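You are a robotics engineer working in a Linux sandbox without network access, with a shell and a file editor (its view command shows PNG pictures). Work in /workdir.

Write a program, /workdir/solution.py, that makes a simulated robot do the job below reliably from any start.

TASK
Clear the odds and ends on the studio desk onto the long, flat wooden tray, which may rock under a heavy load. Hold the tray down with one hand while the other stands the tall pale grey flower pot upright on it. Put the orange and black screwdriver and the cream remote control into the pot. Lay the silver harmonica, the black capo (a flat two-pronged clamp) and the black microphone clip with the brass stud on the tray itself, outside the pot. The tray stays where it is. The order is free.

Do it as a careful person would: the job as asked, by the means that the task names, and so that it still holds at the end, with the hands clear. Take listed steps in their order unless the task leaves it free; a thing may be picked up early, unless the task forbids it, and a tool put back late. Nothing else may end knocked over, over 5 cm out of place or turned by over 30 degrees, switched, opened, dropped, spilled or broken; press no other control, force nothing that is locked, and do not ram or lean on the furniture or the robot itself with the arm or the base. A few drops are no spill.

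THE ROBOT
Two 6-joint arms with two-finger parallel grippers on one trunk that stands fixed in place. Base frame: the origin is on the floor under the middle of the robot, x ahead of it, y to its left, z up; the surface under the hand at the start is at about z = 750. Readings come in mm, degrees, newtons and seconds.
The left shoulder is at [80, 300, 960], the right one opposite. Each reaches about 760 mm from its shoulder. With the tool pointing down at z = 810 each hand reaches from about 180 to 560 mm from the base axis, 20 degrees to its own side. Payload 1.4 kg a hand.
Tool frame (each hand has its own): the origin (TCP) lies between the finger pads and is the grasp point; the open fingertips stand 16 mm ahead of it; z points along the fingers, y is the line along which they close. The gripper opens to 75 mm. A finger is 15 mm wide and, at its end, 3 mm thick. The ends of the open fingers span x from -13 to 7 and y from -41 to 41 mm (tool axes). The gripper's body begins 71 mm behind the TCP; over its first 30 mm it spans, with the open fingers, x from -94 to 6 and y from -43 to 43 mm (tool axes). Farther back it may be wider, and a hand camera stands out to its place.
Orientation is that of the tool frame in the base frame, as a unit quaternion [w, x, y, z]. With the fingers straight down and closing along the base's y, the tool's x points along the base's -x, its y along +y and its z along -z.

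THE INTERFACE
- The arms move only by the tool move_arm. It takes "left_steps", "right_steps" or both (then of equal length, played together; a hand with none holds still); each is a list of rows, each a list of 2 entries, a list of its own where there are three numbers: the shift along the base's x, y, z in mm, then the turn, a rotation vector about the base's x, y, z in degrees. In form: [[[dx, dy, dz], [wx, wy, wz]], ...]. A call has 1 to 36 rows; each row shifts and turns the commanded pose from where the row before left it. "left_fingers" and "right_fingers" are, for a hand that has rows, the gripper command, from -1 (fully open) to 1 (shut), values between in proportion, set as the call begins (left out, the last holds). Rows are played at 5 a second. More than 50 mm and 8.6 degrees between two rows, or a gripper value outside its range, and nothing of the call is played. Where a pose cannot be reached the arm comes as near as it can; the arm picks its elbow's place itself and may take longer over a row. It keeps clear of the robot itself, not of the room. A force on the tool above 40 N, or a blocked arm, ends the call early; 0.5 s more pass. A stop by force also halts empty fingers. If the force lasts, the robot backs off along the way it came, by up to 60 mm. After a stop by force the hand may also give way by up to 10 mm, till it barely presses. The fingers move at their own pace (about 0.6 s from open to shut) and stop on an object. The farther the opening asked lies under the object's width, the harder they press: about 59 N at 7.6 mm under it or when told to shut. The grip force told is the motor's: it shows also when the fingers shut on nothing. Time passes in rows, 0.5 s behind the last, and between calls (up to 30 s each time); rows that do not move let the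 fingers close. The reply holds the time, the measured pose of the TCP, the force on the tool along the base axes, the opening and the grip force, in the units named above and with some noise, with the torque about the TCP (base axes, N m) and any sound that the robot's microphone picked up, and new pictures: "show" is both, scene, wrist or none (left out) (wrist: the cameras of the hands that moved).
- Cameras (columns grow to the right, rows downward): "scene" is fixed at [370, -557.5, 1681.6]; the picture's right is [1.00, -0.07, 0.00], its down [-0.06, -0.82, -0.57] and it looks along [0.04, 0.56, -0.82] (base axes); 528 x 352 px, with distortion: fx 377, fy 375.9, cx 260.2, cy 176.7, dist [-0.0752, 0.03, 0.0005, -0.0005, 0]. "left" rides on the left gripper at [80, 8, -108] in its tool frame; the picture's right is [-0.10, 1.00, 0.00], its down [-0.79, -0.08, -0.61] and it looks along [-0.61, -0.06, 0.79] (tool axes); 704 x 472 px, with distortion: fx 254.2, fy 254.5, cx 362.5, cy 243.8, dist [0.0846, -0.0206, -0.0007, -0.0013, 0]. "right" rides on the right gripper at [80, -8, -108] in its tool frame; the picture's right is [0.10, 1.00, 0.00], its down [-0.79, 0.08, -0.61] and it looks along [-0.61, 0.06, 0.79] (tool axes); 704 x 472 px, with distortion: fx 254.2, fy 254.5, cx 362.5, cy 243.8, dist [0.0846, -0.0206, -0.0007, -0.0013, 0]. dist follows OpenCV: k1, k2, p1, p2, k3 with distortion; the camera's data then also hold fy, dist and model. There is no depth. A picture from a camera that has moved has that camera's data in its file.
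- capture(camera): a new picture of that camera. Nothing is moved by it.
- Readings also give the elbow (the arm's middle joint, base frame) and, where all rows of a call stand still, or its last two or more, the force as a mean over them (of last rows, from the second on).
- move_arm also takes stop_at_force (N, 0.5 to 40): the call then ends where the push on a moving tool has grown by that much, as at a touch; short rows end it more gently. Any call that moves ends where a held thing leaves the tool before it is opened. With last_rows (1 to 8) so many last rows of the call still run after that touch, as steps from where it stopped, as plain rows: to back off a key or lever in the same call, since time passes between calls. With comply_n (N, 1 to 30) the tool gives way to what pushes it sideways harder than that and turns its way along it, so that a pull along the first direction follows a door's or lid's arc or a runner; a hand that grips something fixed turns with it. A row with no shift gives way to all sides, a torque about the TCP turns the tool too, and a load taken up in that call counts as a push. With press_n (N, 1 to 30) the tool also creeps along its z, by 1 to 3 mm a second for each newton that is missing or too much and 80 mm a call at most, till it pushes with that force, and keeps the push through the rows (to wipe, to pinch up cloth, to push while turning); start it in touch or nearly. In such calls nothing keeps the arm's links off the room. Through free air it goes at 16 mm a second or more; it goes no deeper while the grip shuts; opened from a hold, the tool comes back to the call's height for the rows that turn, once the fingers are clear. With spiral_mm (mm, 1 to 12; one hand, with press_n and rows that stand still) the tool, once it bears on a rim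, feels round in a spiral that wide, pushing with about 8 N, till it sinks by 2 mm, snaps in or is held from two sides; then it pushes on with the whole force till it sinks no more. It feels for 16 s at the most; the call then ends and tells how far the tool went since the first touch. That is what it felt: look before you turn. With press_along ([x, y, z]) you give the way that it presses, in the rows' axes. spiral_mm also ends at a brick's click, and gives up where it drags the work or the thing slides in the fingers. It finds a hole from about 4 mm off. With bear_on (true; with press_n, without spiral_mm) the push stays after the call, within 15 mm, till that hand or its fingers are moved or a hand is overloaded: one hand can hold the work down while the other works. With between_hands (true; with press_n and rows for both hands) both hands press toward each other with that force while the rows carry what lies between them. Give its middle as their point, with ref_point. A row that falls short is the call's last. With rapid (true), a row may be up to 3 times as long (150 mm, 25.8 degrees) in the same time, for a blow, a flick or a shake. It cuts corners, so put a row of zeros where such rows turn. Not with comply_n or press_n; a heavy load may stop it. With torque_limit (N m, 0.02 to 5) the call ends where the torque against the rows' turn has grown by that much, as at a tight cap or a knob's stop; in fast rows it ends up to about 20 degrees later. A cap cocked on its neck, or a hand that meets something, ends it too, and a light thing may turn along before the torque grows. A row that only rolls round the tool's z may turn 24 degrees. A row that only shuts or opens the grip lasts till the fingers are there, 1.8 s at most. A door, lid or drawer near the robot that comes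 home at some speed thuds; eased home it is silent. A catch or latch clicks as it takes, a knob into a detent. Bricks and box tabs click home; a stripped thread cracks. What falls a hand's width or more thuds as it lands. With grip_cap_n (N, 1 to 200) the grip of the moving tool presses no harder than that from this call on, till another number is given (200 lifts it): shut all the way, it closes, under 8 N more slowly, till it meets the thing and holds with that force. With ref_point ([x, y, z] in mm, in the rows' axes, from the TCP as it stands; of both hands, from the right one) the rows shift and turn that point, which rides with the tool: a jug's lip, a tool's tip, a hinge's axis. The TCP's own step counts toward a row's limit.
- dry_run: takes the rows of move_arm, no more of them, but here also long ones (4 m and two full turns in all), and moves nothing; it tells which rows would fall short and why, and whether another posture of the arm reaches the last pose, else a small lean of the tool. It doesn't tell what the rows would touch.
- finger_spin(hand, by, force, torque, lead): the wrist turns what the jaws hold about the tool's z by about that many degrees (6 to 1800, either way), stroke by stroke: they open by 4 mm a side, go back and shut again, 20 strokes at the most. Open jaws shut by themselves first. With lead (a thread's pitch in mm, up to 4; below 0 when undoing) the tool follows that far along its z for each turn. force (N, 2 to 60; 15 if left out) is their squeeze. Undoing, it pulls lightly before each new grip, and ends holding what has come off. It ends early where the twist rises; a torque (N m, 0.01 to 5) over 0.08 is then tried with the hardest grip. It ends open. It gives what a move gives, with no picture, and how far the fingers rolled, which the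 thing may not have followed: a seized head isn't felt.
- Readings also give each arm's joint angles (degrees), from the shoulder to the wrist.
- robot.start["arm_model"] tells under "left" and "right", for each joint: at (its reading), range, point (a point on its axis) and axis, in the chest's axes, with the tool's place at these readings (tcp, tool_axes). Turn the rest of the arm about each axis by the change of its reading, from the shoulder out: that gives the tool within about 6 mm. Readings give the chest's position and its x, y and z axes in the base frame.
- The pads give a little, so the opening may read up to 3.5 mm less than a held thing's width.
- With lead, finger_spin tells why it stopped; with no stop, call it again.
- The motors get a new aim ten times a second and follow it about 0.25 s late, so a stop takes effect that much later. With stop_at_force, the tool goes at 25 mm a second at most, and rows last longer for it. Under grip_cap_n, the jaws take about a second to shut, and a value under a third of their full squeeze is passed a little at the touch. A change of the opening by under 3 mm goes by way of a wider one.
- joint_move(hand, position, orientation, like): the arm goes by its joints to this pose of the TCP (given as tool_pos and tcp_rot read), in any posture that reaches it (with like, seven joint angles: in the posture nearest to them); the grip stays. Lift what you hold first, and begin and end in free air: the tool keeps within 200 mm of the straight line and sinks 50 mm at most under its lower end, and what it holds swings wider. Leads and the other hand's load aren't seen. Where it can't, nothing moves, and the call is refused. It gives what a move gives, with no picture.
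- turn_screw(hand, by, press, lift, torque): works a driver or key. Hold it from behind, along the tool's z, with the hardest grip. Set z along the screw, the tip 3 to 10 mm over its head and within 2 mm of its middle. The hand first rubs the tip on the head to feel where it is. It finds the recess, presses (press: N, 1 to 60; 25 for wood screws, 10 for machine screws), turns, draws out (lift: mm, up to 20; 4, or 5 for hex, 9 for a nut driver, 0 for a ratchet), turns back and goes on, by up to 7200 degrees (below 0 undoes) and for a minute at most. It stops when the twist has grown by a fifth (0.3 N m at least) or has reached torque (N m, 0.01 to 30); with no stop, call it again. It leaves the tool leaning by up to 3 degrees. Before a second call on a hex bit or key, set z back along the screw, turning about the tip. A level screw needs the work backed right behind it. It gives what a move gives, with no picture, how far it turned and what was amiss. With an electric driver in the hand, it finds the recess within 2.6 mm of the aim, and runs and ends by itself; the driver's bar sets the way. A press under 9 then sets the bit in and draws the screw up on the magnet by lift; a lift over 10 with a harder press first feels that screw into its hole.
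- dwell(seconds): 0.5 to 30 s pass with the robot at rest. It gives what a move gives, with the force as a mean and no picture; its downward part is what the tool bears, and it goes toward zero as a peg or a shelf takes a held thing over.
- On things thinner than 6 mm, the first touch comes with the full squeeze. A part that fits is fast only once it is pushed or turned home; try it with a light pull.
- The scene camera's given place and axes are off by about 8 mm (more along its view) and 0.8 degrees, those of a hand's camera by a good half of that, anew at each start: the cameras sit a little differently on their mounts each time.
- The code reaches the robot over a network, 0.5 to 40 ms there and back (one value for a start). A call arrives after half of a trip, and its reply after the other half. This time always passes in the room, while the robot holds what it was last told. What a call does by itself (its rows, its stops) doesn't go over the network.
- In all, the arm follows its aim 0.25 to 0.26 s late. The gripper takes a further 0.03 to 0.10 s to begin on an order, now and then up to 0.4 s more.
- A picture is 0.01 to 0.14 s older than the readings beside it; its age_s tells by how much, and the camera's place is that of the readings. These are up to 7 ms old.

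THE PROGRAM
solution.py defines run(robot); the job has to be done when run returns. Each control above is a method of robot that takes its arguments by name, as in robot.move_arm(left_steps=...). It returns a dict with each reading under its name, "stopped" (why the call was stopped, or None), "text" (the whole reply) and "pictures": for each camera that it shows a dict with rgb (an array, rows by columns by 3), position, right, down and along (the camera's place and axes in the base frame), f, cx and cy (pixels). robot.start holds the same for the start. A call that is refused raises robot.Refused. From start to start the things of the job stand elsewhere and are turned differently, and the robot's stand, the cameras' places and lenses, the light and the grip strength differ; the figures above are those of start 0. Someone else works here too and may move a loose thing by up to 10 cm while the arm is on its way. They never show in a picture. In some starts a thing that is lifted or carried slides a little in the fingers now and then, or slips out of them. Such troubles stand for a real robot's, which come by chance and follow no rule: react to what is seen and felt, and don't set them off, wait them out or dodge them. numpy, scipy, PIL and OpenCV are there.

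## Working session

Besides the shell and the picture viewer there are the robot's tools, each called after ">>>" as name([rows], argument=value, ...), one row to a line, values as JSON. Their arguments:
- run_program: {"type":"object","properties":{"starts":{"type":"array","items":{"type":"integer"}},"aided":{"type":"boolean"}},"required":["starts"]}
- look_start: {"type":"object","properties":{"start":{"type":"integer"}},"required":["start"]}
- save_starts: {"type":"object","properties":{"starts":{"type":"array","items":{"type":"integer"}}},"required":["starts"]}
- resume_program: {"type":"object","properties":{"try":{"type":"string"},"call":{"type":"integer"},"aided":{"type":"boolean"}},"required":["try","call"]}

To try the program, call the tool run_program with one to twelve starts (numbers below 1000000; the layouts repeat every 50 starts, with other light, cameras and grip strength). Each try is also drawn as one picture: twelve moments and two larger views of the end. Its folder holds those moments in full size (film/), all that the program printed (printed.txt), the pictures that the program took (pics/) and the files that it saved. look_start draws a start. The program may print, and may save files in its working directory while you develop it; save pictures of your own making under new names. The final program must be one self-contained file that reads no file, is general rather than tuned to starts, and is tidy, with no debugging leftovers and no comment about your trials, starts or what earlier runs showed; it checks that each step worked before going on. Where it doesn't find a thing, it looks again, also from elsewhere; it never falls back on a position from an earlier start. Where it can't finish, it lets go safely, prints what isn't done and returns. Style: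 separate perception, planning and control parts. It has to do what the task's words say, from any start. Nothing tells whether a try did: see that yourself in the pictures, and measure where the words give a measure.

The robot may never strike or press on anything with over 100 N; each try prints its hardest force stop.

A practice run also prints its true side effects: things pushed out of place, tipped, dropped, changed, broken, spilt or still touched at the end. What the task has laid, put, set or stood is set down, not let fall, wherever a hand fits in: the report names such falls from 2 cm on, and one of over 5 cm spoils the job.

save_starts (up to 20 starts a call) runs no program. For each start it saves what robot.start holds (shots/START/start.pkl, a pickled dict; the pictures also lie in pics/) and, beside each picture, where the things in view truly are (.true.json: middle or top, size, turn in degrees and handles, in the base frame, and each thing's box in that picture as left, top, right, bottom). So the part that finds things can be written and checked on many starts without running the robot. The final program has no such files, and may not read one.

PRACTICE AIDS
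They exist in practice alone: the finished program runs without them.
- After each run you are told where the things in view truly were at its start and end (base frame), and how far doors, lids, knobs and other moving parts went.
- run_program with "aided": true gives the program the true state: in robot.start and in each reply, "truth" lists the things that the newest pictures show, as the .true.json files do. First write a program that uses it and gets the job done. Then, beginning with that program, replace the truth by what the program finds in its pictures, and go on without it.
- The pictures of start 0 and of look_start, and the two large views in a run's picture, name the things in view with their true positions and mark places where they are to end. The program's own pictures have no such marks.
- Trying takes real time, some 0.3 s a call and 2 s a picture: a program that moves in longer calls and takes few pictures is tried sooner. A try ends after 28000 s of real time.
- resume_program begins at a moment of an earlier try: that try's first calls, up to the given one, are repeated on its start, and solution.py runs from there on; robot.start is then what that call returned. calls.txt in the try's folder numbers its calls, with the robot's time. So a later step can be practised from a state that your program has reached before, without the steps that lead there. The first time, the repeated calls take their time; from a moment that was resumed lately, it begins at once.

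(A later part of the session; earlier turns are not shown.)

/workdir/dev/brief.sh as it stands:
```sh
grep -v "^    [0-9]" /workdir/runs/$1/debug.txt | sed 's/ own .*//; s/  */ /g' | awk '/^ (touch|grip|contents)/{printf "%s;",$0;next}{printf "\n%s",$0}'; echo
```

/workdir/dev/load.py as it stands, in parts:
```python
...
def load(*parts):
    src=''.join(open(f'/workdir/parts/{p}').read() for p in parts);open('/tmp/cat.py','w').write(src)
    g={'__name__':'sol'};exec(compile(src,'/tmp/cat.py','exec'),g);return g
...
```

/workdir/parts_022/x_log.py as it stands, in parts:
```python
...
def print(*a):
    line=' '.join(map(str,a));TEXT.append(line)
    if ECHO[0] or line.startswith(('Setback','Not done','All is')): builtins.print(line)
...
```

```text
start 66: the program ran to its end; ended at 570 s after 123 calls; force stops 0; side effects: none; picture: runs/022_start66/film.png
truly, at the start (base frame, mm): capo middle [574.0, -98.0, 756.0], turned -90.0 degrees; keyboard tray middle [450.0, -60.0, 757.0], turned -90.0 degrees; flower pot middle [620.0, -220.0, 843.0], turned -90.0 degrees; cross screwdriver middle [580.0, 50.0, 765.0], turned -90.0 degrees; remote control middle [382.0, -399.0, 755.0], turned -27.0 degrees; harmonica middle [385.0, 219.0, 760.0], turned -90.0 degrees; microphone clip middle [518.0, 214.0, 765.0], turned -90.0 degrees; fourth a mini keyboard key middle [426.0, 307.0, 767.0], turned to -0.0 degrees (shut 0.0, open 3.0); fourth b mini keyboard key middle [429.0, 288.0, 767.0], turned to -0.0 degrees (shut 0.0, open 3.0); fourth g mini keyboard key middle [426.0, 325.0, 767.0], turned to -0.0 degrees (shut 0.0, open 3.0); fourth a sharp mini keyboard key middle [448.0, 297.0, 773.0], turned to -0.0 degrees (shut 0.0,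 open 3.0); fourth g sharp mini keyboard key middle [449.0, 315.0, 773.0], turned to -0.0 degrees (shut 0.0, open 3.0); fifth c mini keyboard key middle [431.0, 270.0, 767.0], turned to -0.0 degrees (shut 0.0, open 3.0); fourth f sharp mini keyboard key middle [450.0, 333.0, 773.0], turned to -0.0 degrees (shut 0.0, open 3.0); fourth f mini keyboard key middle [431.0, 344.0, 767.0], turned to -0.0 degrees (shut 0.0, open 3.0); fourth e mini keyboard key middle [431.0, 359.0, 767.0], turned to -0.0 degrees (shut 0.0, open 3.0)
truly, at the end (base frame, mm): capo middle [574.0, -98.0, 756.0], turned -90.0 degrees; keyboard tray middle [450.0, -60.0, 757.0], turned -90.0 degrees; flower pot middle [470.0, -200.0, 851.0], turned -86.0 degrees; cross screwdriver middle [458.0, -174.0, 861.0], turned -2.0 degrees; harmonica middle [450.0, 1.0, 768.0], turned -87.0 degrees; microphone clip middle [457.0, 100.0, 773.0], turned -106.0 degrees; fourth g mini keyboard key middle [426.0, 325.0, 767.0], turned to -0.0 degrees (shut 0.0, open 3.0); fourth a mini keyboard key middle [426.0, 307.0, 767.0], turned to -0.0 degrees (shut 0.0, open 3.0); fourth f mini keyboard key middle [431.0, 344.0, 767.0], turned to -0.0 degrees (shut 0.0, open 3.0); fourth e mini keyboard key middle [431.0, 360.0, 767.0], turned to -0.0 degrees (shut 0.0, open 3.0); fourth b mini keyboard key middle [429.0, 288.0, 767.0], turned to -0.0 degrees (shut 0.0, open 3.0); fourth d mini keyboard key middle [428.0, 379.0, 767.0], turned to -0.0 degrees (shut 0.0, open 3.0); fifth c mini keyboard key middle [431.0, 270.0, 767.0], turned to -0.0 degrees (shut 0.0, open 3.0); fourth g sharp mini keyboard key middle [449.0, 315.0, 773.0], turned to -0.0 degrees (shut 0.0, open 3.0); fourth f sharp mini keyboard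 key middle [450.0, 333.0, 773.0], turned to -0.0 degrees (shut 0.0, open 3.0); fourth a sharp mini keyboard key middle [448.0, 297.0, 773.0], turned to -0.0 degrees (shut 0.0, open 3.0)
truly, parts that move: fourth a mini keyboard key turns from 0 (shut) to 3 (open) degrees: -0 at the start, -0 to -0 on the way, -0 at the end; fourth b mini keyboard key turns from 0 (shut) to 3 (open) degrees: -0 at the start, -0 to -0 on the way, -0 at the end; fourth g mini keyboard key turns from 0 (shut) to 3 (open) degrees: -0 at the start, -0 to -0 on the way, -0 at the end; fourth a sharp mini keyboard key turns from 0 (shut) to 3 (open) degrees: -0 at the start, -0 to -0 on the way, -0 at the end; fourth g sharp mini keyboard key turns from 0 (shut) to 3 (open) degrees: -0 at the start, -0 to -0 on the way, -0 at the end; fifth c mini keyboard key turns from 0 (shut) to 3 (open) degrees: -0 at the start, -0 to -0 on the way, -0 at the end; fourth f sharp mini keyboard key turns from 0 (shut) to 3 (open) degrees: -0 at the start, -0 to -0 on the way, -0 at the end; fourth f mini keyboard key turns from 0 (shut) to 3 (open) degrees: -0 at the start, -0 to -0 on the way, -0 at the end
Setback: no hand can take the capo to its place
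Setback: no hand can take the capo to its place
Setback: no hand can take the capo to its place
Setback: no hand can take the capo to its place
Setback: no hand can take the capo to its place
Setback: no hand can take the capo to its place
Setback: no hand can take the capo to its place
Setback: no hand can take the capo to its place
Setback: the fingers met something on the way down to the remote
Not done: capo

start 67: the program ran to its end; ended at 368 s after 124 calls; force stops 1, the hardest at 40 N; side effects: none; picture: runs/022_start67/film.png
truly, at the start (base frame, mm): capo middle [524.0, -48.0, 756.0], turned -90.0 degrees; keyboard tray middle [400.0, -10.0, 757.0], turned -90.0 degrees; flower pot middle [570.0, -170.0, 843.0], turned -90.0 degrees; cross screwdriver middle [530.0, 100.0, 765.0], turned -90.0 degrees; remote control middle [335.0, -377.0, 755.0], turned -22.0 degrees; harmonica middle [335.0, 269.0, 760.0], turned -90.0 degrees; microphone clip middle [393.0, 257.0, 765.0], turned 82.0 degrees; stop key middle [421.0, -323.0, 779.0], slid to -0.0 (shut 0.0, open 3.0); play key middle [421.0, -351.0, 779.0], slid to -0.0 (shut 0.0, open 3.0); fifth c mini keyboard key middle [381.0, 320.0, 767.0], turned to -0.0 degrees (shut 0.0, open 3.0); fourth a sharp mini keyboard key middle [398.0, 347.0, 773.0], turned to -0.0 degrees (shut 0.0, open 3.0); fourth b mini keyboard key middle [379.0, 338.0, 767.0], turned to -0.0 degrees (shut 0.0, open 3.0); fourth g sharp mini keyboard key middle [399.0, 365.0, 773.0], turned to -0.0 degrees (shut 0.0, open 3.0); solo key middle [472.0, -323.0, 779.0], slid to -0.0 (shut 0.0, open 3.0); record key middle [421.0, -379.0, 779.0], slid to -0.0 (shut 0.0, open 3.0); fourth a mini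 keyboard key middle [376.0, 357.0, 767.0], turned to -0.0 degrees (shut 0.0, open 3.0)
truly, at the end (base frame, mm): capo middle [424.0, 17.0, 764.0], turned -91.0 degrees; keyboard tray middle [400.0, -10.0, 757.0], turned -90.0 degrees; flower pot middle [420.0, -116.0, 851.0], turned -74.0 degrees; cross screwdriver middle [413.0, -112.0, 850.0], turned -54.0 degrees; harmonica middle [408.0, 182.0, 768.0], turned -178.0 degrees; microphone clip middle [415.0, 106.0, 773.0], turned 82.0 degrees; fourth b mini keyboard key middle [379.0, 338.0, 767.0], turned to -0.0 degrees (shut 0.0, open 3.0); fourth a mini keyboard key middle [376.0, 357.0, 767.0], turned to -0.0 degrees (shut 0.0, open 3.0); fifth c mini keyboard key middle [381.0, 320.0, 767.0], turned to -0.0 degrees (shut 0.0, open 3.0); fourth g mini keyboard key middle [376.0, 375.0, 767.0], turned to -0.0 degrees (shut 0.0, open 3.0); fourth a sharp mini keyboard key middle [398.0, 347.0, 773.0], turned to -0.0 degrees (shut 0.0, open 3.0); fourth g sharp mini keyboard key middle [399.0, 365.0, 773.0], turned to -0.0 degrees (shut 0.0, open 3.0); fourth f mini keyboard key middle [381.0, 394.0, 767.0], turned to -0.0 degrees (shut 0.0, open 3.0); fourth f sharp mini keyboard key middle [400.0, 383.0, 773.0], turned to -0.0 degrees (shut 0.0, open 3.0); fourth e mini keyboard key middle [381.0, 409.0, 767.0], turned to -0.0 degrees (shut 0.0, open 3.0); fourth d mini keyboard key middle [378.0, 429.0, 767.0], turned to -0.0 degrees (shut 0.0, open 3.0)
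truly, parts that move: stop key slides from 0 (shut) to 3 (open) mm: -0 at the start, -0 to -0 on the way, -0 at the end; play key slides from 0 (shut) to 3 (open) mm: -0 at the start, -0 to -0 on the way, -0 at the end; fifth c mini keyboard key turns from 0 (shut) to 3 (open) degrees: -0 at the start, -0 to -0 on the way, -0 at the end; fourth a sharp mini keyboard key turns from 0 (shut) to 3 (open) degrees: -0 at the start, -0 to -0 on the way, -0 at the end; fourth b mini keyboard key turns from 0 (shut) to 3 (open) degrees: -0 at the start, -0 to -0 on the way, -0 at the end; fourth g sharp mini keyboard key turns from 0 (shut) to 3 (open) degrees: -0 at the start, -0 to -0 on the way, -0 at the end; solo key slides from 0 (shut) to 3 (open) mm: -0 at the start, -0 to -0 on the way, -0 at the end; record key slides from 0 (shut) to 3 (open) mm: -0 at the start, -0 to -0 on the way, -0 at the end
Setback: stopped in row 1 (left hand): the force on the tool passed its limit at 40 N (the readings are from after the stop); the commanded pose is now the measured one
All is done.

start 68: the program ran to its end; ended at 356 s after 114 calls; force stops 0; side effects: none; picture: runs/022_start68/film.png
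truly, at the start (base frame, mm): capo middle [524.0, -48.0, 756.0], turned -90.0 degrees; keyboard tray middle [400.0, -10.0, 757.0], turned -90.0 degrees; flower pot middle [570.0, -170.0, 843.0], turned -90.0 degrees; cross screwdriver middle [530.0, 100.0, 765.0], turned -90.0 degrees; remote control middle [335.0, -315.0, 755.0], turned 0.0 degrees; harmonica middle [377.0, 262.0, 760.0], turned 16.0 degrees; microphone clip middle [532.0, 250.0, 765.0], turned -174.0 degrees; stop key middle [421.0, -323.0, 779.0], slid to -0.0 (shut 0.0, open 3.0); play key middle [421.0, -351.0, 779.0], slid to -0.0 (shut 0.0, open 3.0); fourth a sharp mini keyboard key middle [398.0, 347.0, 773.0], turned to -0.0 degrees (shut 0.0, open 3.0); fifth c mini keyboard key middle [381.0, 320.0, 767.0], turned to -0.0 degrees (shut 0.0, open 3.0); fourth b mini keyboard key middle [379.0, 338.0, 767.0], turned to -0.0 degrees (shut 0.0, open 3.0); fourth g sharp mini keyboard key middle [399.0, 365.0, 773.0], turned to -0.0 degrees (shut 0.0, open 3.0); solo key middle [472.0, -323.0, 779.0], slid to -0.0 (shut 0.0, open 3.0); fourth a mini keyboard key middle [376.0, 357.0, 767.0], turned to -0.0 degrees (shut 0.0, open 3.0); record key middle [421.0, -379.0, 779.0], slid to -0.0 (shut 0.0, open 3.0)
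truly, at the end (base frame, mm): capo middle [400.0, 81.0, 764.0], turned -91.0 degrees; keyboard tray middle [400.0, -10.0, 757.0], turned -90.0 degrees; flower pot middle [410.0, -112.0, 851.0], turned -74.0 degrees; cross screwdriver middle [407.0, -104.0, 858.0], turned -115.0 degrees; harmonica middle [407.0, 9.0, 768.0], turned 0.0 degrees; microphone clip middle [426.0, 161.0, 773.0], turned 177.0 degrees; fourth b mini keyboard key middle [379.0, 338.0, 767.0], turned to -0.0 degrees (shut 0.0, open 3.0); fifth c mini keyboard key middle [381.0, 320.0, 767.0], turned to -0.0 degrees (shut 0.0, open 3.0); fourth a mini keyboard key middle [376.0, 357.0, 767.0], turned to -0.0 degrees (shut 0.0, open 3.0); fourth g mini keyboard key middle [376.0, 375.0, 767.0], turned to -0.0 degrees (shut 0.0, open 3.0); fourth a sharp mini keyboard key middle [398.0, 347.0, 773.0], turned to -0.0 degrees (shut 0.0, open 3.0); fourth g sharp mini keyboard key middle [399.0, 365.0, 773.0], turned to -0.0 degrees (shut 0.0, open 3.0); fourth f mini keyboard key middle [381.0, 394.0, 767.0], turned to -0.0 degrees (shut 0.0, open 3.0); fourth f sharp mini keyboard key middle [400.0, 383.0, 773.0], turned to -0.0 degrees (shut 0.0, open 3.0); fourth e mini keyboard key middle [381.0, 409.0, 767.0], turned to -0.0 degrees (shut 0.0, open 3.0); fourth d mini keyboard key middle [378.0, 429.0, 767.0], turned to -0.0 degrees (shut 0.0, open 3.0)
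truly, parts that move: stop key slides from 0 (shut) to 3 (open) mm: -0 at the start, -0 to -0 on the way, -0 at the end; play key slides from 0 (shut) to 3 (open) mm: -0 at the start, -0 to -0 on the way, -0 at the end; fourth a sharp mini keyboard key turns from 0 (shut) to 3 (open) degrees: -0 at the start, -0 to -0 on the way, -0 at the end; fifth c mini keyboard key turns from 0 (shut) to 3 (open) degrees: -0 at the start, -0 to -0 on the way, -0 at the end; fourth b mini keyboard key turns from 0 (shut) to 3 (open) degrees: -0 at the start, -0 to -0 on the way, -0 at the end; fourth g sharp mini keyboard key turns from 0 (shut) to 3 (open) degrees: -0 at the start, -0 to -0 on the way, -0 at the end; solo key slides from 0 (shut) to 3 (open) mm: -0 at the start, -0 to -0 on the way, -0 at the end; fourth a mini keyboard key turns from 0 (shut) to 3 (open) degrees: -0 at the start, -0 to -0 on the way, -0 at the end
All is done.

start 69: the program ran to its end; ended at 329 s after 119 calls; force stops 0; side effects: none; picture: runs/022_start69/film.png
truly, at the start (base frame, mm): capo middle [524.0, -48.0, 756.0], turned -90.0 degrees; keyboard tray middle [400.0, -10.0, 757.0], turned -90.0 degrees; flower pot middle [570.0, -170.0, 843.0], turned -90.0 degrees; cross screwdriver middle [530.0, 100.0, 765.0], turned -90.0 degrees; remote control middle [326.0, -368.0, 755.0], turned 179.0 degrees; harmonica middle [335.0, 269.0, 760.0], turned -90.0 degrees; microphone clip middle [485.0, 250.0, 765.0], turned 94.0 degrees; stop key middle [421.0, -323.0, 779.0], slid to -0.0 (shut 0.0, open 3.0); play key middle [421.0, -351.0, 779.0], slid to -0.0 (shut 0.0, open 3.0); fifth c mini keyboard key middle [381.0, 320.0, 767.0], turned to -0.0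 degrees (shut 0.0, open 3.0); fourth a sharp mini keyboard key middle [398.0, 347.0, 773.0], turned to -0.0 degrees (shut 0.0, open 3.0); fourth b mini keyboard key middle [379.0, 338.0, 767.0], turned to -0.0 degrees (shut 0.0, open 3.0); fourth g sharp mini keyboard key middle [399.0, 365.0, 773.0], turned to -0.0 degrees (shut 0.0, open 3.0); solo key middle [472.0, -323.0, 779.0], slid to -0.0 (shut 0.0, open 3.0); record key middle [421.0, -379.0, 779.0], slid to -0.0 (shut 0.0, open 3.0); fourth a mini keyboard key middle [376.0, 357.0, 767.0], turned to -0.0 degrees (shut 0.0, open 3.0)
truly, at the end (base frame, mm): capo middle [427.0, 11.0, 764.0], turned -89.0 degrees; keyboard tray middle [400.0, -10.0, 757.0], turned -90.0 degrees; flower pot middle [416.0, -115.0, 851.0], turned -74.0 degrees; cross screwdriver middle [414.0, -105.0, 850.0], turned -127.0 degrees; harmonica middle [402.0, 180.0, 768.0], turned -178.0 degrees; microphone clip middle [412.0, 98.0, 773.0], turned 96.0 degrees; fourth b mini keyboard key middle [379.0, 338.0, 767.0], turned to -0.0 degrees (shut 0.0, open 3.0); fifth c mini keyboard key middle [381.0, 320.0, 767.0], turned to -0.0 degrees (shut 0.0, open 3.0); fourth a mini keyboard key middle [376.0, 357.0, 767.0], turned to -0.0 degrees (shut 0.0, open 3.0); fourth a sharp mini keyboard key middle [398.0, 347.0, 773.0], turned to -0.0 degrees (shut 0.0, open 3.0); fourth g mini keyboard key middle [376.0, 375.0, 767.0], turned to -0.0 degrees (shut 0.0, open 3.0); fourth g sharp mini keyboard key middle [399.0, 365.0, 773.0], turned to -0.0 degrees (shut 0.0, open 3.0); fourth f mini keyboard key middle [381.0, 394.0, 767.0], turned to -0.0 degrees (shut 0.0, open 3.0); fourth f sharp mini keyboard key middle [400.0, 383.0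, 773.0], turned to -0.0 degrees (shut 0.0, open 3.0); fourth e mini keyboard key middle [381.0, 410.0, 767.0], turned to -0.0 degrees (shut 0.0, open 3.0); fourth d mini keyboard key middle [378.0, 429.0, 767.0], turned to -0.0 degrees (shut 0.0, open 3.0)
truly, parts that move: stop key slides from 0 (shut) to 3 (open) mm: -0 at the start, -0 to -0 on the way, -0 at the end; play key slides from 0 (shut) to 3 (open) mm: -0 at the start, -0 to -0 on the way, -0 at the end; fifth c mini keyboard key turns from 0 (shut) to 3 (open) degrees: -0 at the start, -0 to -0 on the way, -0 at the end; fourth a sharp mini keyboard key turns from 0 (shut) to 3 (open) degrees: -0 at the start, -0 to -0 on the way, -0 at the end; fourth b mini keyboard key turns from 0 (shut) to 3 (open) degrees: -0 at the start, -0 to -0 on the way, -0 at the end; fourth g sharp mini keyboard key turns from 0 (shut) to 3 (open) degrees: -0 at the start, -0 to -0 on the way, -0 at the end; solo key slides from 0 (shut) to 3 (open) mm: -0 at the start, -0 to -0 on the way, -0 at the end; record key slides from 0 (shut) to 3 (open) mm: -0 at the start, -0 to -0 on the way, -0 at the end
All is done.

start 70: the program ran to its end; ended at 348 s after 117 calls; force stops 0; side effects: none; picture: runs/022_start70/film.png
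truly, at the start (base frame, mm): capo middle [574.0, 2.0, 756.0], turned -90.0 degrees; keyboard tray middle [450.0, 40.0, 757.0], turned -90.0 degrees; flower pot middle [631.0, -123.0, 843.0], turned -91.0 degrees; cross screwdriver middle [580.0, 150.0, 765.0], turned -90.0 degrees; remote control middle [380.0, -314.0, 755.0], turned 153.0 degrees; harmonica middle [385.0, 319.0, 760.0], turned -90.0 degrees; microphone clip middle [482.0, 304.0, 765.0], turned -83.0 degrees; play key middle [471.0, -301.0, 779.0], slid to -0.0 (shut 0.0, open 3.0); stop key middle [471.0, -273.0, 779.0], slid to -0.0 (shut 0.0, open 3.0); record key middle [471.0, -329.0, 779.0], slid to -0.0 (shut 0.0, open 3.0); fifth c mini keyboard key middle [431.0, 370.0, 767.0], turned to -0.0 degrees (shut 0.0, open 3.0); fourth b mini keyboard key middle [429.0, 388.0, 767.0], turned to -0.0 degrees (shut 0.0, open 3.0); fourth a sharp mini keyboard key middle [448.0, 397.0, 773.0], turned to -0.0 degrees (shut 0.0, open 3.0); fourth a mini keyboard key middle [426.0, 407.0, 767.0], turned to -0.0 degrees (shut 0.0, open 3.0); arm key middle [522.0, -301.0, 779.0], slid to -0.0 (shut 0.0, open 3.0); solo key middle [522.0, -273.0, 779.0], slid to -0.0 (shut 0.0, open 3.0)
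truly, at the end (base frame, mm): capo middle [451.0, 72.0, 764.0], turned -89.0 degrees; keyboard tray middle [450.0, 40.0, 757.0], turned -90.0 degrees; flower pot middle [459.0, -69.0, 851.0], turned -74.0 degrees; cross screwdriver middle [446.0, -74.0, 852.0], turned -52.0 degrees; harmonica middle [459.0, 231.0, 768.0], turned 1.0 degrees; microphone clip middle [453.0, 160.0, 773.0], turned -97.0 degrees; fifth c mini keyboard key middle [431.0, 370.0, 767.0], turned to -0.0 degrees (shut 0.0, open 3.0); fourth b mini keyboard key middle [429.0, 388.0, 767.0], turned to -0.0 degrees (shut 0.0, open 3.0); fourth a mini keyboard key middle [426.0, 407.0, 767.0], turned to -0.0 degrees (shut 0.0, open 3.0); fourth a sharp mini keyboard key middle [448.0, 397.0, 773.0], turned to -0.0 degrees (shut 0.0, open 3.0); fourth g mini keyboard key middle [426.0, 425.0, 767.0], turned to -0.0 degrees (shut 0.0, open 3.0); fourth g sharp mini keyboard key middle [449.0, 415.0, 773.0], turned to -0.0 degrees (shut 0.0, open 3.0); fourth f mini keyboard key middle [431.0, 444.0, 767.0], turned to -0.0 degrees (shut 0.0, open 3.0); fourth f sharp mini keyboard key middle [450.0, 433.0, 773.0], turned to -0.0 degrees (shut 0.0, open 3.0); fourth e mini keyboard key middle [431.0, 459.0, 767.0], turned to -0.0 degrees (shut 0.0, open 3.0); third c sharp piano key middle [356.0, 312.0, 682.0], turned to -0.0 degrees (shut 0.0, open 4.0)
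truly, parts that move: play key slides from 0 (shut) to 3 (open) mm: -0 at the start, -0 to -0 on the way, -0 at the end; stop key slides from 0 (shut) to 3 (open) mm: -0 at the start, -0 to -0 on the way, -0 at the end; record key slides from 0 (shut) to 3 (open) mm: -0 at the start, -0 to -0 on the way, -0 at the end; fifth c mini keyboard key turns from 0 (shut) to 3 (open) degrees: -0 at the start, -0 to -0 on the way, -0 at the end; fourth b mini keyboard key turns from 0 (shut) to 3 (open) degrees: -0 at the start, -0 to -0 on the way, -0 at the end; fourth a sharp mini keyboard key turns from 0 (shut) to 3 (open) degrees: -0 at the start, -0 to -0 on the way, -0 at the end; fourth a mini keyboard key turns from 0 (shut) to 3 (open) degrees: -0 at the start, -0 to -0 on the way, -0 at the end; arm key slides from 0 (shut) to 3 (open) mm: -0 at the start, -0 to -0 on the way, -0 at the end
All is done.

start 72: the program ran to its end; ended at 345 s after 114 calls; force stops 0; side effects: none; picture: runs/022_start72/film.png
truly, at the start (base frame, mm): capo middle [574.0, 2.0, 756.0], turned -90.0 degrees; keyboard tray middle [450.0, 40.0, 757.0], turned -90.0 degrees; flower pot middle [620.0, -120.0, 843.0], turned -90.0 degrees; cross screwdriver middle [581.0, 198.0, 765.0], turned -89.0 degrees; remote control middle [402.0, -268.0, 755.0], turned 179.0 degrees; harmonica middle [385.0, 319.0, 760.0], turned -90.0 degrees; microphone clip middle [450.0, 306.0, 765.0], turned -102.0 degrees; play key middle [471.0, -301.0, 779.0], slid to -0.0 (shut 0.0, open 3.0); stop key middle [471.0, -273.0, 779.0], slid to -0.0 (shut 0.0, open 3.0); record key middle [471.0, -329.0, 779.0], slid to -0.0 (shut 0.0, open 3.0); fifth c mini keyboard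 key middle [431.0, 370.0, 767.0], turned to -0.0 degrees (shut 0.0, open 3.0); fourth b mini keyboard key middle [429.0, 388.0, 767.0], turned to -0.0 degrees (shut 0.0, open 3.0); fourth a sharp mini keyboard key middle [448.0, 397.0, 773.0], turned to -0.0 degrees (shut 0.0, open 3.0); fourth a mini keyboard key middle [426.0, 407.0, 767.0], turned to -0.0 degrees (shut 0.0, open 3.0); arm key middle [522.0, -301.0, 779.0], slid to -0.0 (shut 0.0, open 3.0); solo key middle [522.0, -273.0, 779.0], slid to -0.0 (shut 0.0, open 3.0)
truly, at the end (base frame, mm): capo middle [466.0, 126.0, 764.0], turned -89.0 degrees; keyboard tray middle [450.0, 40.0, 757.0], turned -90.0 degrees; flower pot middle [465.0, -67.0, 851.0], turned -77.0 degrees; cross screwdriver middle [473.0, -63.0, 859.0], turned -102.0 degrees; harmonica middle [452.0, 51.0, 768.0], turned 0.0 degrees; microphone clip middle [450.0, 210.0, 773.0], turned -87.0 degrees; fifth c mini keyboard key middle [431.0, 370.0, 767.0], turned to -0.0 degrees (shut 0.0, open 3.0); fourth b mini keyboard key middle [429.0, 388.0, 767.0], turned to -0.0 degrees (shut 0.0, open 3.0); fourth a mini keyboard key middle [426.0, 407.0, 767.0], turned to -0.0 degrees (shut 0.0, open 3.0); fourth a sharp mini keyboard key middle [448.0, 397.0, 773.0], turned to -0.0 degrees (shut 0.0, open 3.0); fourth g mini keyboard key middle [426.0, 425.0, 767.0], turned to -0.0 degrees (shut 0.0, open 3.0); fourth g sharp mini keyboard key middle [449.0, 415.0, 773.0], turned to -0.0 degrees (shut 0.0, open 3.0); fourth f mini keyboard key middle [431.0, 444.0, 767.0], turned to -0.0 degrees (shut 0.0, open 3.0); fourth f sharp mini keyboard key middle [450.0, 433.0, 773.0], turned to -0.0 degrees (shut 0.0, open 3.0); fourth e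 mini keyboard key middle [431.0, 459.0, 767.0], turned to -0.0 degrees (shut 0.0, open 3.0); third c sharp piano key middle [356.0, 312.0, 682.0], turned to -0.0 degrees (shut 0.0, open 4.0)
truly, parts that move: play key slides from 0 (shut) to 3 (open) mm: -0 at the start, -0 to -0 on the way, -0 at the end; stop key slides from 0 (shut) to 3 (open) mm: -0 at the start, -0 to -0 on the way, -0 at the end; record key slides from 0 (shut) to 3 (open) mm: -0 at the start, -0 to -0 on the way, -0 at the end; fifth c mini keyboard key turns from 0 (shut) to 3 (open) degrees: -0 at the start, -0 to -0 on the way, -0 at the end; fourth b mini keyboard key turns from 0 (shut) to 3 (open) degrees: -0 at the start, -0 to -0 on the way, -0 at the end; fourth a sharp mini keyboard key turns from 0 (shut) to 3 (open) degrees: -0 at the start, -0 to -0 on the way, -0 at the end; fourth a mini keyboard key turns from 0 (shut) to 3 (open) degrees: -0 at the start, -0 to -0 on the way, -0 at the end; arm key slides from 0 (shut) to 3 (open) mm: -0 at the start, -0 to -0 on the way, -0 at the end
All is done.
```

```bash
cd /workdir/dev && sh brief.sh 022_start66 | tail -n +9 | cut -c1-150 | uniq -c -w 28 | cut -c5- | head -70; echo; grep -B12 -A8 "passed its limit" ../runs/022_start67/debug.txt | head -26| cut -c1-150; for s in 71 53 65; do echo == $s;  sh brief.sh 022_start$s | grep -B3 -A3 "^Setback" | cut -c1-150; done
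```

```text
  1 tray [454.4 -59.8 -0.1 350.9] -1
  1  find pot [ 620.5 -220.1 0. ] q0.65 v0 pic 8
  2  (ahead) capo (-110, 2.2) None 17.1s
  2  (ahead) clip (-110, 2.2) None 22.4s
  4  (ahead) capo (-110, 2.2) None 5.9s
  1 plan clip (-110, 2.2) left 1.8 w55 o75 skew0 [522 210 767 y88 l12 t0] 2.3s
  1  find clip [523. 223. -1.] q0.74 v0 pic 10 touch 4.9; grip 54.4 of 55; touch 3.3;
  1  find clip [463.1 108. -15.8] q0.84 v0 pic 25
  1 plan harmonica (-110, 2.2) left 2.5 w28 o58 skew0 [389 223 766 y-90 l6 t0] 11.9s
  1  find harmonica [388.4 216.6 91.9] q0.69 v0 pic 26 touch -0.6; grip 27.5 of 28; touch 3.1;
  1  find harmonica [453.6 1.1 92.3] q0.58 v0 pic 41
  2  (ahead) capo (-110, 2.2) None 3.8s
  2  (ahead) capo (-140, 2.2) None 4.2s
  1  (ahead) capo (-140, 1.0) None 4.1s
  1 plan pot (-140, 1.0) right 1.9 w9 o52 skew0 [602 -153 915 y14 l42 t0] 0.9s touch 2.9;
  1  find pot [ 615.7 -217.4 0. ] q0.72 v0 pic 46 grip 8.8 of 9; touch 5.6;
  1  find pot [ 470.6 -200.1 0. ] q0.81 v0 pic 62 contents 0.000 0.008;
  1  (ahead) capo (-140, 2.2) None 3.2s
  1  (ahead) capo (-140, 1.0) None 2.3s
  1 plan capo (-140, 1.0) None 2.4s
  1  find capo [579.2 -99.5 -1.6] q0.86 v0 pic 63
  1 plan capo (-140, 1.0) None 1.6s
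  1 Setback: no hand can take the capo to its place
  1  find capo [581.5 -98. -1.6] q0.86 v0 pic 64
  1  (ahead) capo (-140, 2.2) None 2.7s
  1  (ahead) capo (-140, 1.0) None 4.2s
  1 plan capo (-140, 1.0) None 1.3s
  1  find capo [578.5 -97.9 -1.6] q0.89 v0 pic 65
  1 plan capo (-140, 1.0) None 2.9s
  1 Setback: no hand can take the capo to its place
  1  find capo [577.5 -96. -0.8] q0.89 v0 pic 66
  1  (ahead) capo (-140, 2.2) None 2.0s
  1  (ahead) capo (-140, 1.0) None 2.0s
  1 plan capo (-140, 1.0) None 1.8s
  1  find capo [580.4 -99. -0.8] q0.86 v0 pic 67
  1 plan capo (-140, 1.0) None 1.9s
  1 Setback: no hand can take the capo to its place
  1  find capo [580. -97.5 0. ] q0.83 v0 pic 68
  1  (ahead) capo (-140, 2.2) None 2.2s
  1  (ahead) capo (-140, 1.0) None 2.4s
  1 plan capo (-140, 1.0) None 1.5s
  1  find capo [577. -96.7 0. ] q0.90 v0 pic 69
  1 plan capo (-140, 1.0) None 1.6s
  1 Setback: no hand can take the capo to its place
  1  find capo [580. -99.7 -1.3] q0.87 v0 pic 70
  1  (ahead) capo (-140, 2.2) None 1.8s
  1  (ahead) capo (-140, 1.0) None 1.4s
  1 plan capo (-140, 1.0) None 1.2s
  1  find capo [581.4 -98.9 -0.2] q0.81 v0 pic 71
  1 plan capo (-140, 1.0) None 2.2s
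  1 Setback: no hand can take the capo to its place
  1  find capo [579.9 -98.2 -0.2] q0.85 v0 pic 72
  1  (ahead) capo (-140, 2.2) None 2.1s
  1  (ahead) capo (-140, 1.0) None 2.2s
  1 plan capo (-140, 1.0) None 2.2s
  1  find capo [576.9 -99.7 -0.2] q0.90 v0 pic 73
  1 plan capo (-140, 1.0) None 2.0s
  1 Setback: no hand can take the capo to its place
  1  find capo [ 578.5 -100. -0.8] q0.89 v0 pic 74
  1  (ahead) capo (-140, 2.2) None 2.0s
  1  (ahead) capo (-140, 1.0) None 2.2s
  1 plan capo (-140, 1.0) None 1.9s
  1  find capo [ 577. -100.7 -0.8] q0.91 v0 pic 75
  1 plan capo (-140, 1.0) None 2.4s
  1 Setback: no hand can take the capo to its place
  1  find capo [577. -99. -1.6] q0.90 v0 pic 76
  1  (ahead) capo (-140, 2.2) None 2.5s
  1  (ahead) capo (-140, 1.0) None 2.0s
  1 plan capo (-140, 1.0) None 2.0s
  1  find capo [577. -99.7 -0.5] q0.90 v0 pic 77

plan harmonica (-110, 2.2) left 1.5 w28 o58 skew0 [328 291 775 y-89 l24 t16] 15.8s
    7 park r t44 [236 -300 920 y0 l5 t0] e [ 1.1 -0.7  0.5  0.2 -0.7  0.3] w 75.1 b [ 0  0 -1  2  0  2]
    8 approach l t48 [328 291 833 y-89 l23 t15] e [-0.1  0.  -1.8  0.1  0.2  0.1] w 58.3 b [ 1 -2 -1 -1 -1  0]
  find harmonica [332.4 261.7  93.7] q0.66 v0 pic 8 own [-2.2 -1.9 -0.2  0.  -0.  -0. ]
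plan harmonica (-110, 2.2) left 1.4 w28 o58 skew0 [326 285 775 y93 l17 t-16] 18.6s
    9 approach l t59 [327 284 835 y93 l17 t-15] e [ 1.1 -1.6 -0.2 -0.2  0.1 -0.3] w 58.3 b [ 1 -2 -1 -1  2  1]
  find harmonica [332.  267.7  90.7] q0.68 v0 pic 9 own [0. 0. 0. 0. 0. 0.]
    10 pick_up l t61 [326 291 813 y90 l18 t-16] e [-0.7 -0.2  0.5  0.  -0.3  0.1] w 58.3 b [ 0  2 -1 -1  0 -1]
    11 pick_up l t63 [326 291 784 y90 l17 t-15] e [-0.7  0.2 -2.7 -0.   0.2 -0.3] w 58.3 b [ 0  2 -1 -1  0 -1]
    12 pick_up l t65 [326 291 775 y90 l18 t-15] e [-1.2 -0.4  6.6  0.1  0.5 -0.4] w 58.3 b [ 0  2 -1 -1  0 -1]
  touch -0.4
    13 pick_up l t66 [326 291 775 y90 l18 t-15] e [ 0.   0.5  5.8  0.1 -0.1 -0.1] w 57.8 b [ 0  2 -1 -1  0 -1]
    !! 14 stopped in row 1 (left hand): the force on the tool passed its limit at 40 N (the readings are from after the stop); the commanded pose is n
Setback: stopped in row 1 (left hand): the force on the tool passed its limit at 40 N (the readings are from after the stop); the commanded pose is no
    15 recover l t68 [321 291 773 y89 l18 t-14] e [-0.   0.  -0.   0.2  0.   0. ] w 36.1 b [ 0  2 -1 -1  0 -1]
    17 recover l t72 [325 289 833 y89 l18 t-15] e [-1.4 -1.5 -1.4 -0.   0.2 -0.1] w 48.5 b [ 0  1 -4 -1  0 -1]
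    18 seek l t75 [288 276 892 y105 l-13 t5] e [ 0.9  0.6 -3.1  0.2  0.4 -0.4] w 75.0 b [-2  1 -4  3 -3 -1]
  find harmonica [329. 268.  92.] q0.78 v0 pic 18 own [ 0.2  2.6  0.7  0.1 -0.1 -0.1]
plan harmonica (-110, 2.2) left 1.4 w28 o46 skew0 [325 264 771 y92 l-6 t-12] 22.6s
    19 approach l t89 [325 265 831 y92 l-6 t-11] e [-0.4  1.6 -0.5 -0.2  0.7  0.1] w 50.0 b [ 3  1  2 -4 -1 -1]
  find harmonica [326.6 270.1  93.1] q0.73 v0 pic 19 own [-1.8  2.6  0.9  0.  -0.   0. ]
    20 pick_up l t92 [320 264 807 y92 l-6 t-11] e [-2.9 -1.9 -1.9 -0.1  0.5 -0.7] w 46.2 b [ 3  1  2 -5  0  2]
== 71
 find screwdriver [653.8 88.8 270.5] q0.67 v0 pic 97
plan screwdriver (-110, 2.2) left -2.3 w32 o47 skew0 [646 170 778 y-89 l24 t28] 0.9s
 find screwdriver [637.6 95.8 264.7] q0.62 v0 pic 98 touch 25.8;
Setback: the fingers met something on the way down to the screwdriver
 find pot [ 522. -115.5 0. ] q0.72 v0 pic 106 contents 0.000 0.143;
 find pot [ 522.1 -114.9 0. ] q0.68 v0 pic 107 contents 0.000 0.151;
 find screwdriver [605.2 100.9 244.1] q0.72 v0 pic 109
== 53
 find pot [ 459.6 -122.2 0. ] q0.66 v0 pic 93 contents 0.000 0.180;
plan screwdriver (-110, 2.2) left 1.8 w32 o58 skew0 [575 78 774 y-92 l5 t16] 10.4s
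 find screwdriver [584.6 124. 86.9] q0.79 v0 pic 95 touch 0.1; grip 29.9 of 32;
Setback: the screwdriver slipped out
 !! 102 stopped in row 2 (left hand): the held thing left the tool; the commanded pose is now the measured one []
Setback: stopped in row 2 (left hand): the held thing left the tool; the commanded pose is now the measured one
 find pot [ 459.6 -120.6 0. ] q0.65 v0 pic 107 contents 0.000 0.178;
 find pot [ 460. -122.6 0. ] q0.61 v0 pic 108 contents 0.000 0.178;
 find screwdriver [573.9 120.2 79.9] q0.74 v0 pic 110
== 65
plan remote (-110, 2.2) right 2.5 w34 o60 skew0 [378 -308 769 y-86 l24 t-4] 15.2s
 find remote [ 380.8 -362.1 93.6] q0.87 v0 pic 80 touch -0.6; grip 32.9 of 34;
 !! 86 stopped in row 8 (right hand): the held thing left the tool; the commanded pose is now the measured one []
Setback: stopped in row 8 (right hand): the held thing left the tool; the commanded pose is now the measured one
 find pot [ 472.1 -119. 0. ] q0.66 v0 pic 90 contents 0.000 0.008;
 find pot [ 471.1 -120.1 0. ] q0.70 v0 pic 91 contents 0.000 0.007;
 find remote [ 387.3 -357.6 93.7] q0.91 v0 pic 92
```

```bash
cd /workdir/dev && export OMP_NUM_THREADS=1 OPENBLAS_NUM_THREADS=1 && cat > /tmp/t.py <<'E'
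import pickle,glob,numpy as np
L=pickle.load(open('/workdir/runs/022_start67/log.pkl','rb'))
for i in range(10,16): r=L[i][1];print(i,L[i][0],r['left_ft_force'],r['left_width'],r['left_tool_pos'],r['left_grasp_force'])
rows=[]
for f in sorted(glob.glob('/workdir/runs/02*/log.pkl')):
    L=pickle.load(open(f,'rb'))
    for i,(t,r) in enumerate(L):
        a=r.get('_args',{})
        for s in('left','right'):
            if t=='pick_up' and a.get(s+'_fingers')==1:
                w,x,y,z=r[s+'_tcp_rot'];tilt=np.degrees(np.arcsin(2*(y*z+w*x)))
                rows.append((np.linalg.norm(L[i-1][1][s+'_ft_force']),np.linalg.norm(L[i-2][1][s+'_ft_force']),np.linalg.norm(r[s+'_ft_force']),tilt,r[s+'_tool_pos'][0],r[s+'_width'],f.split('/')[-2],i))
rows.sort(reverse=True)
for r in rows[:14]: print('before %.0f touch %.0f after %.0f tilt %.0f x %.0f w %.0f %s %d'%r)
print(len(rows),np.percentile([r[0] for r in rows],[10,50,90]))
E
python /tmp/t.py; grep -m1 ^tray ../runs/022_start67/debug.txt
```

```text
10 pick_up [-0.5, -1.4, 2.6] 58.3 [329.4, 291.9, 820.7] 0.0
11 pick_up [-0.1, -0.7, 2.1] 58.3 [329.5, 292.4, 790.9] 0.1
12 pick_up [-5.0, -0.4, 17.8] 58.3 [329.0, 291.8, 780.8] 0.0
13 pick_up [-4.2, -0.4, 17.6] 57.8 [329.0, 292.3, 780.8] 0.1
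14 pick_up [1.5, 0.0, 2.0] 36.1 [324.6, 291.4, 778.6] 0.0
15 recover [-0.9, -0.5, 1.2] 36.1 [324.6, 291.4, 778.6] 0.0
before 18 touch 18 after 2 tilt -18 x 325 w 36 022_start67 14
before 18 touch 28 after 18 tilt -15 x 319 w 28 022_start67 24
before 11 touch 6 after 6 tilt -2 x 536 w 50 022_start68 13
before 11 touch 4 after 4 tilt -18 x 556 w 8 021_start73 46
before 10 touch 9 after 8 tilt 7 x 524 w 44 022_start67 56
before 10 touch 16 after 10 tilt -8 x 388 w 34 022_start72 84
before 9 touch 10 after 4 tilt 16 x 561 w 8 021_start160 51
before 9 touch 3 after 2 tilt -5 x 585 w 33 021_start94 99
before 8 touch 7 after 4 tilt -7 x 624 w 52 021_start93 13
before 8 touch 2 after 6 tilt -3 x 685 w 11 021_start89 63
before 8 touch 6 after 4 tilt 1 x 628 w 8 022_start71 66
before 8 touch 9 after 4 tilt -25 x 604 w 8 021_start54 29
before 8 touch 8 after 7 tilt -4 x 574 w 32 022_start70 101
before 8 touch 6 after 4 tilt -4 x 599 w 9 020_start128 68
130 [2.86193741 5.24928547 8.00643489]
tray [398.2 -10.4  -0.  295.5] -1
```

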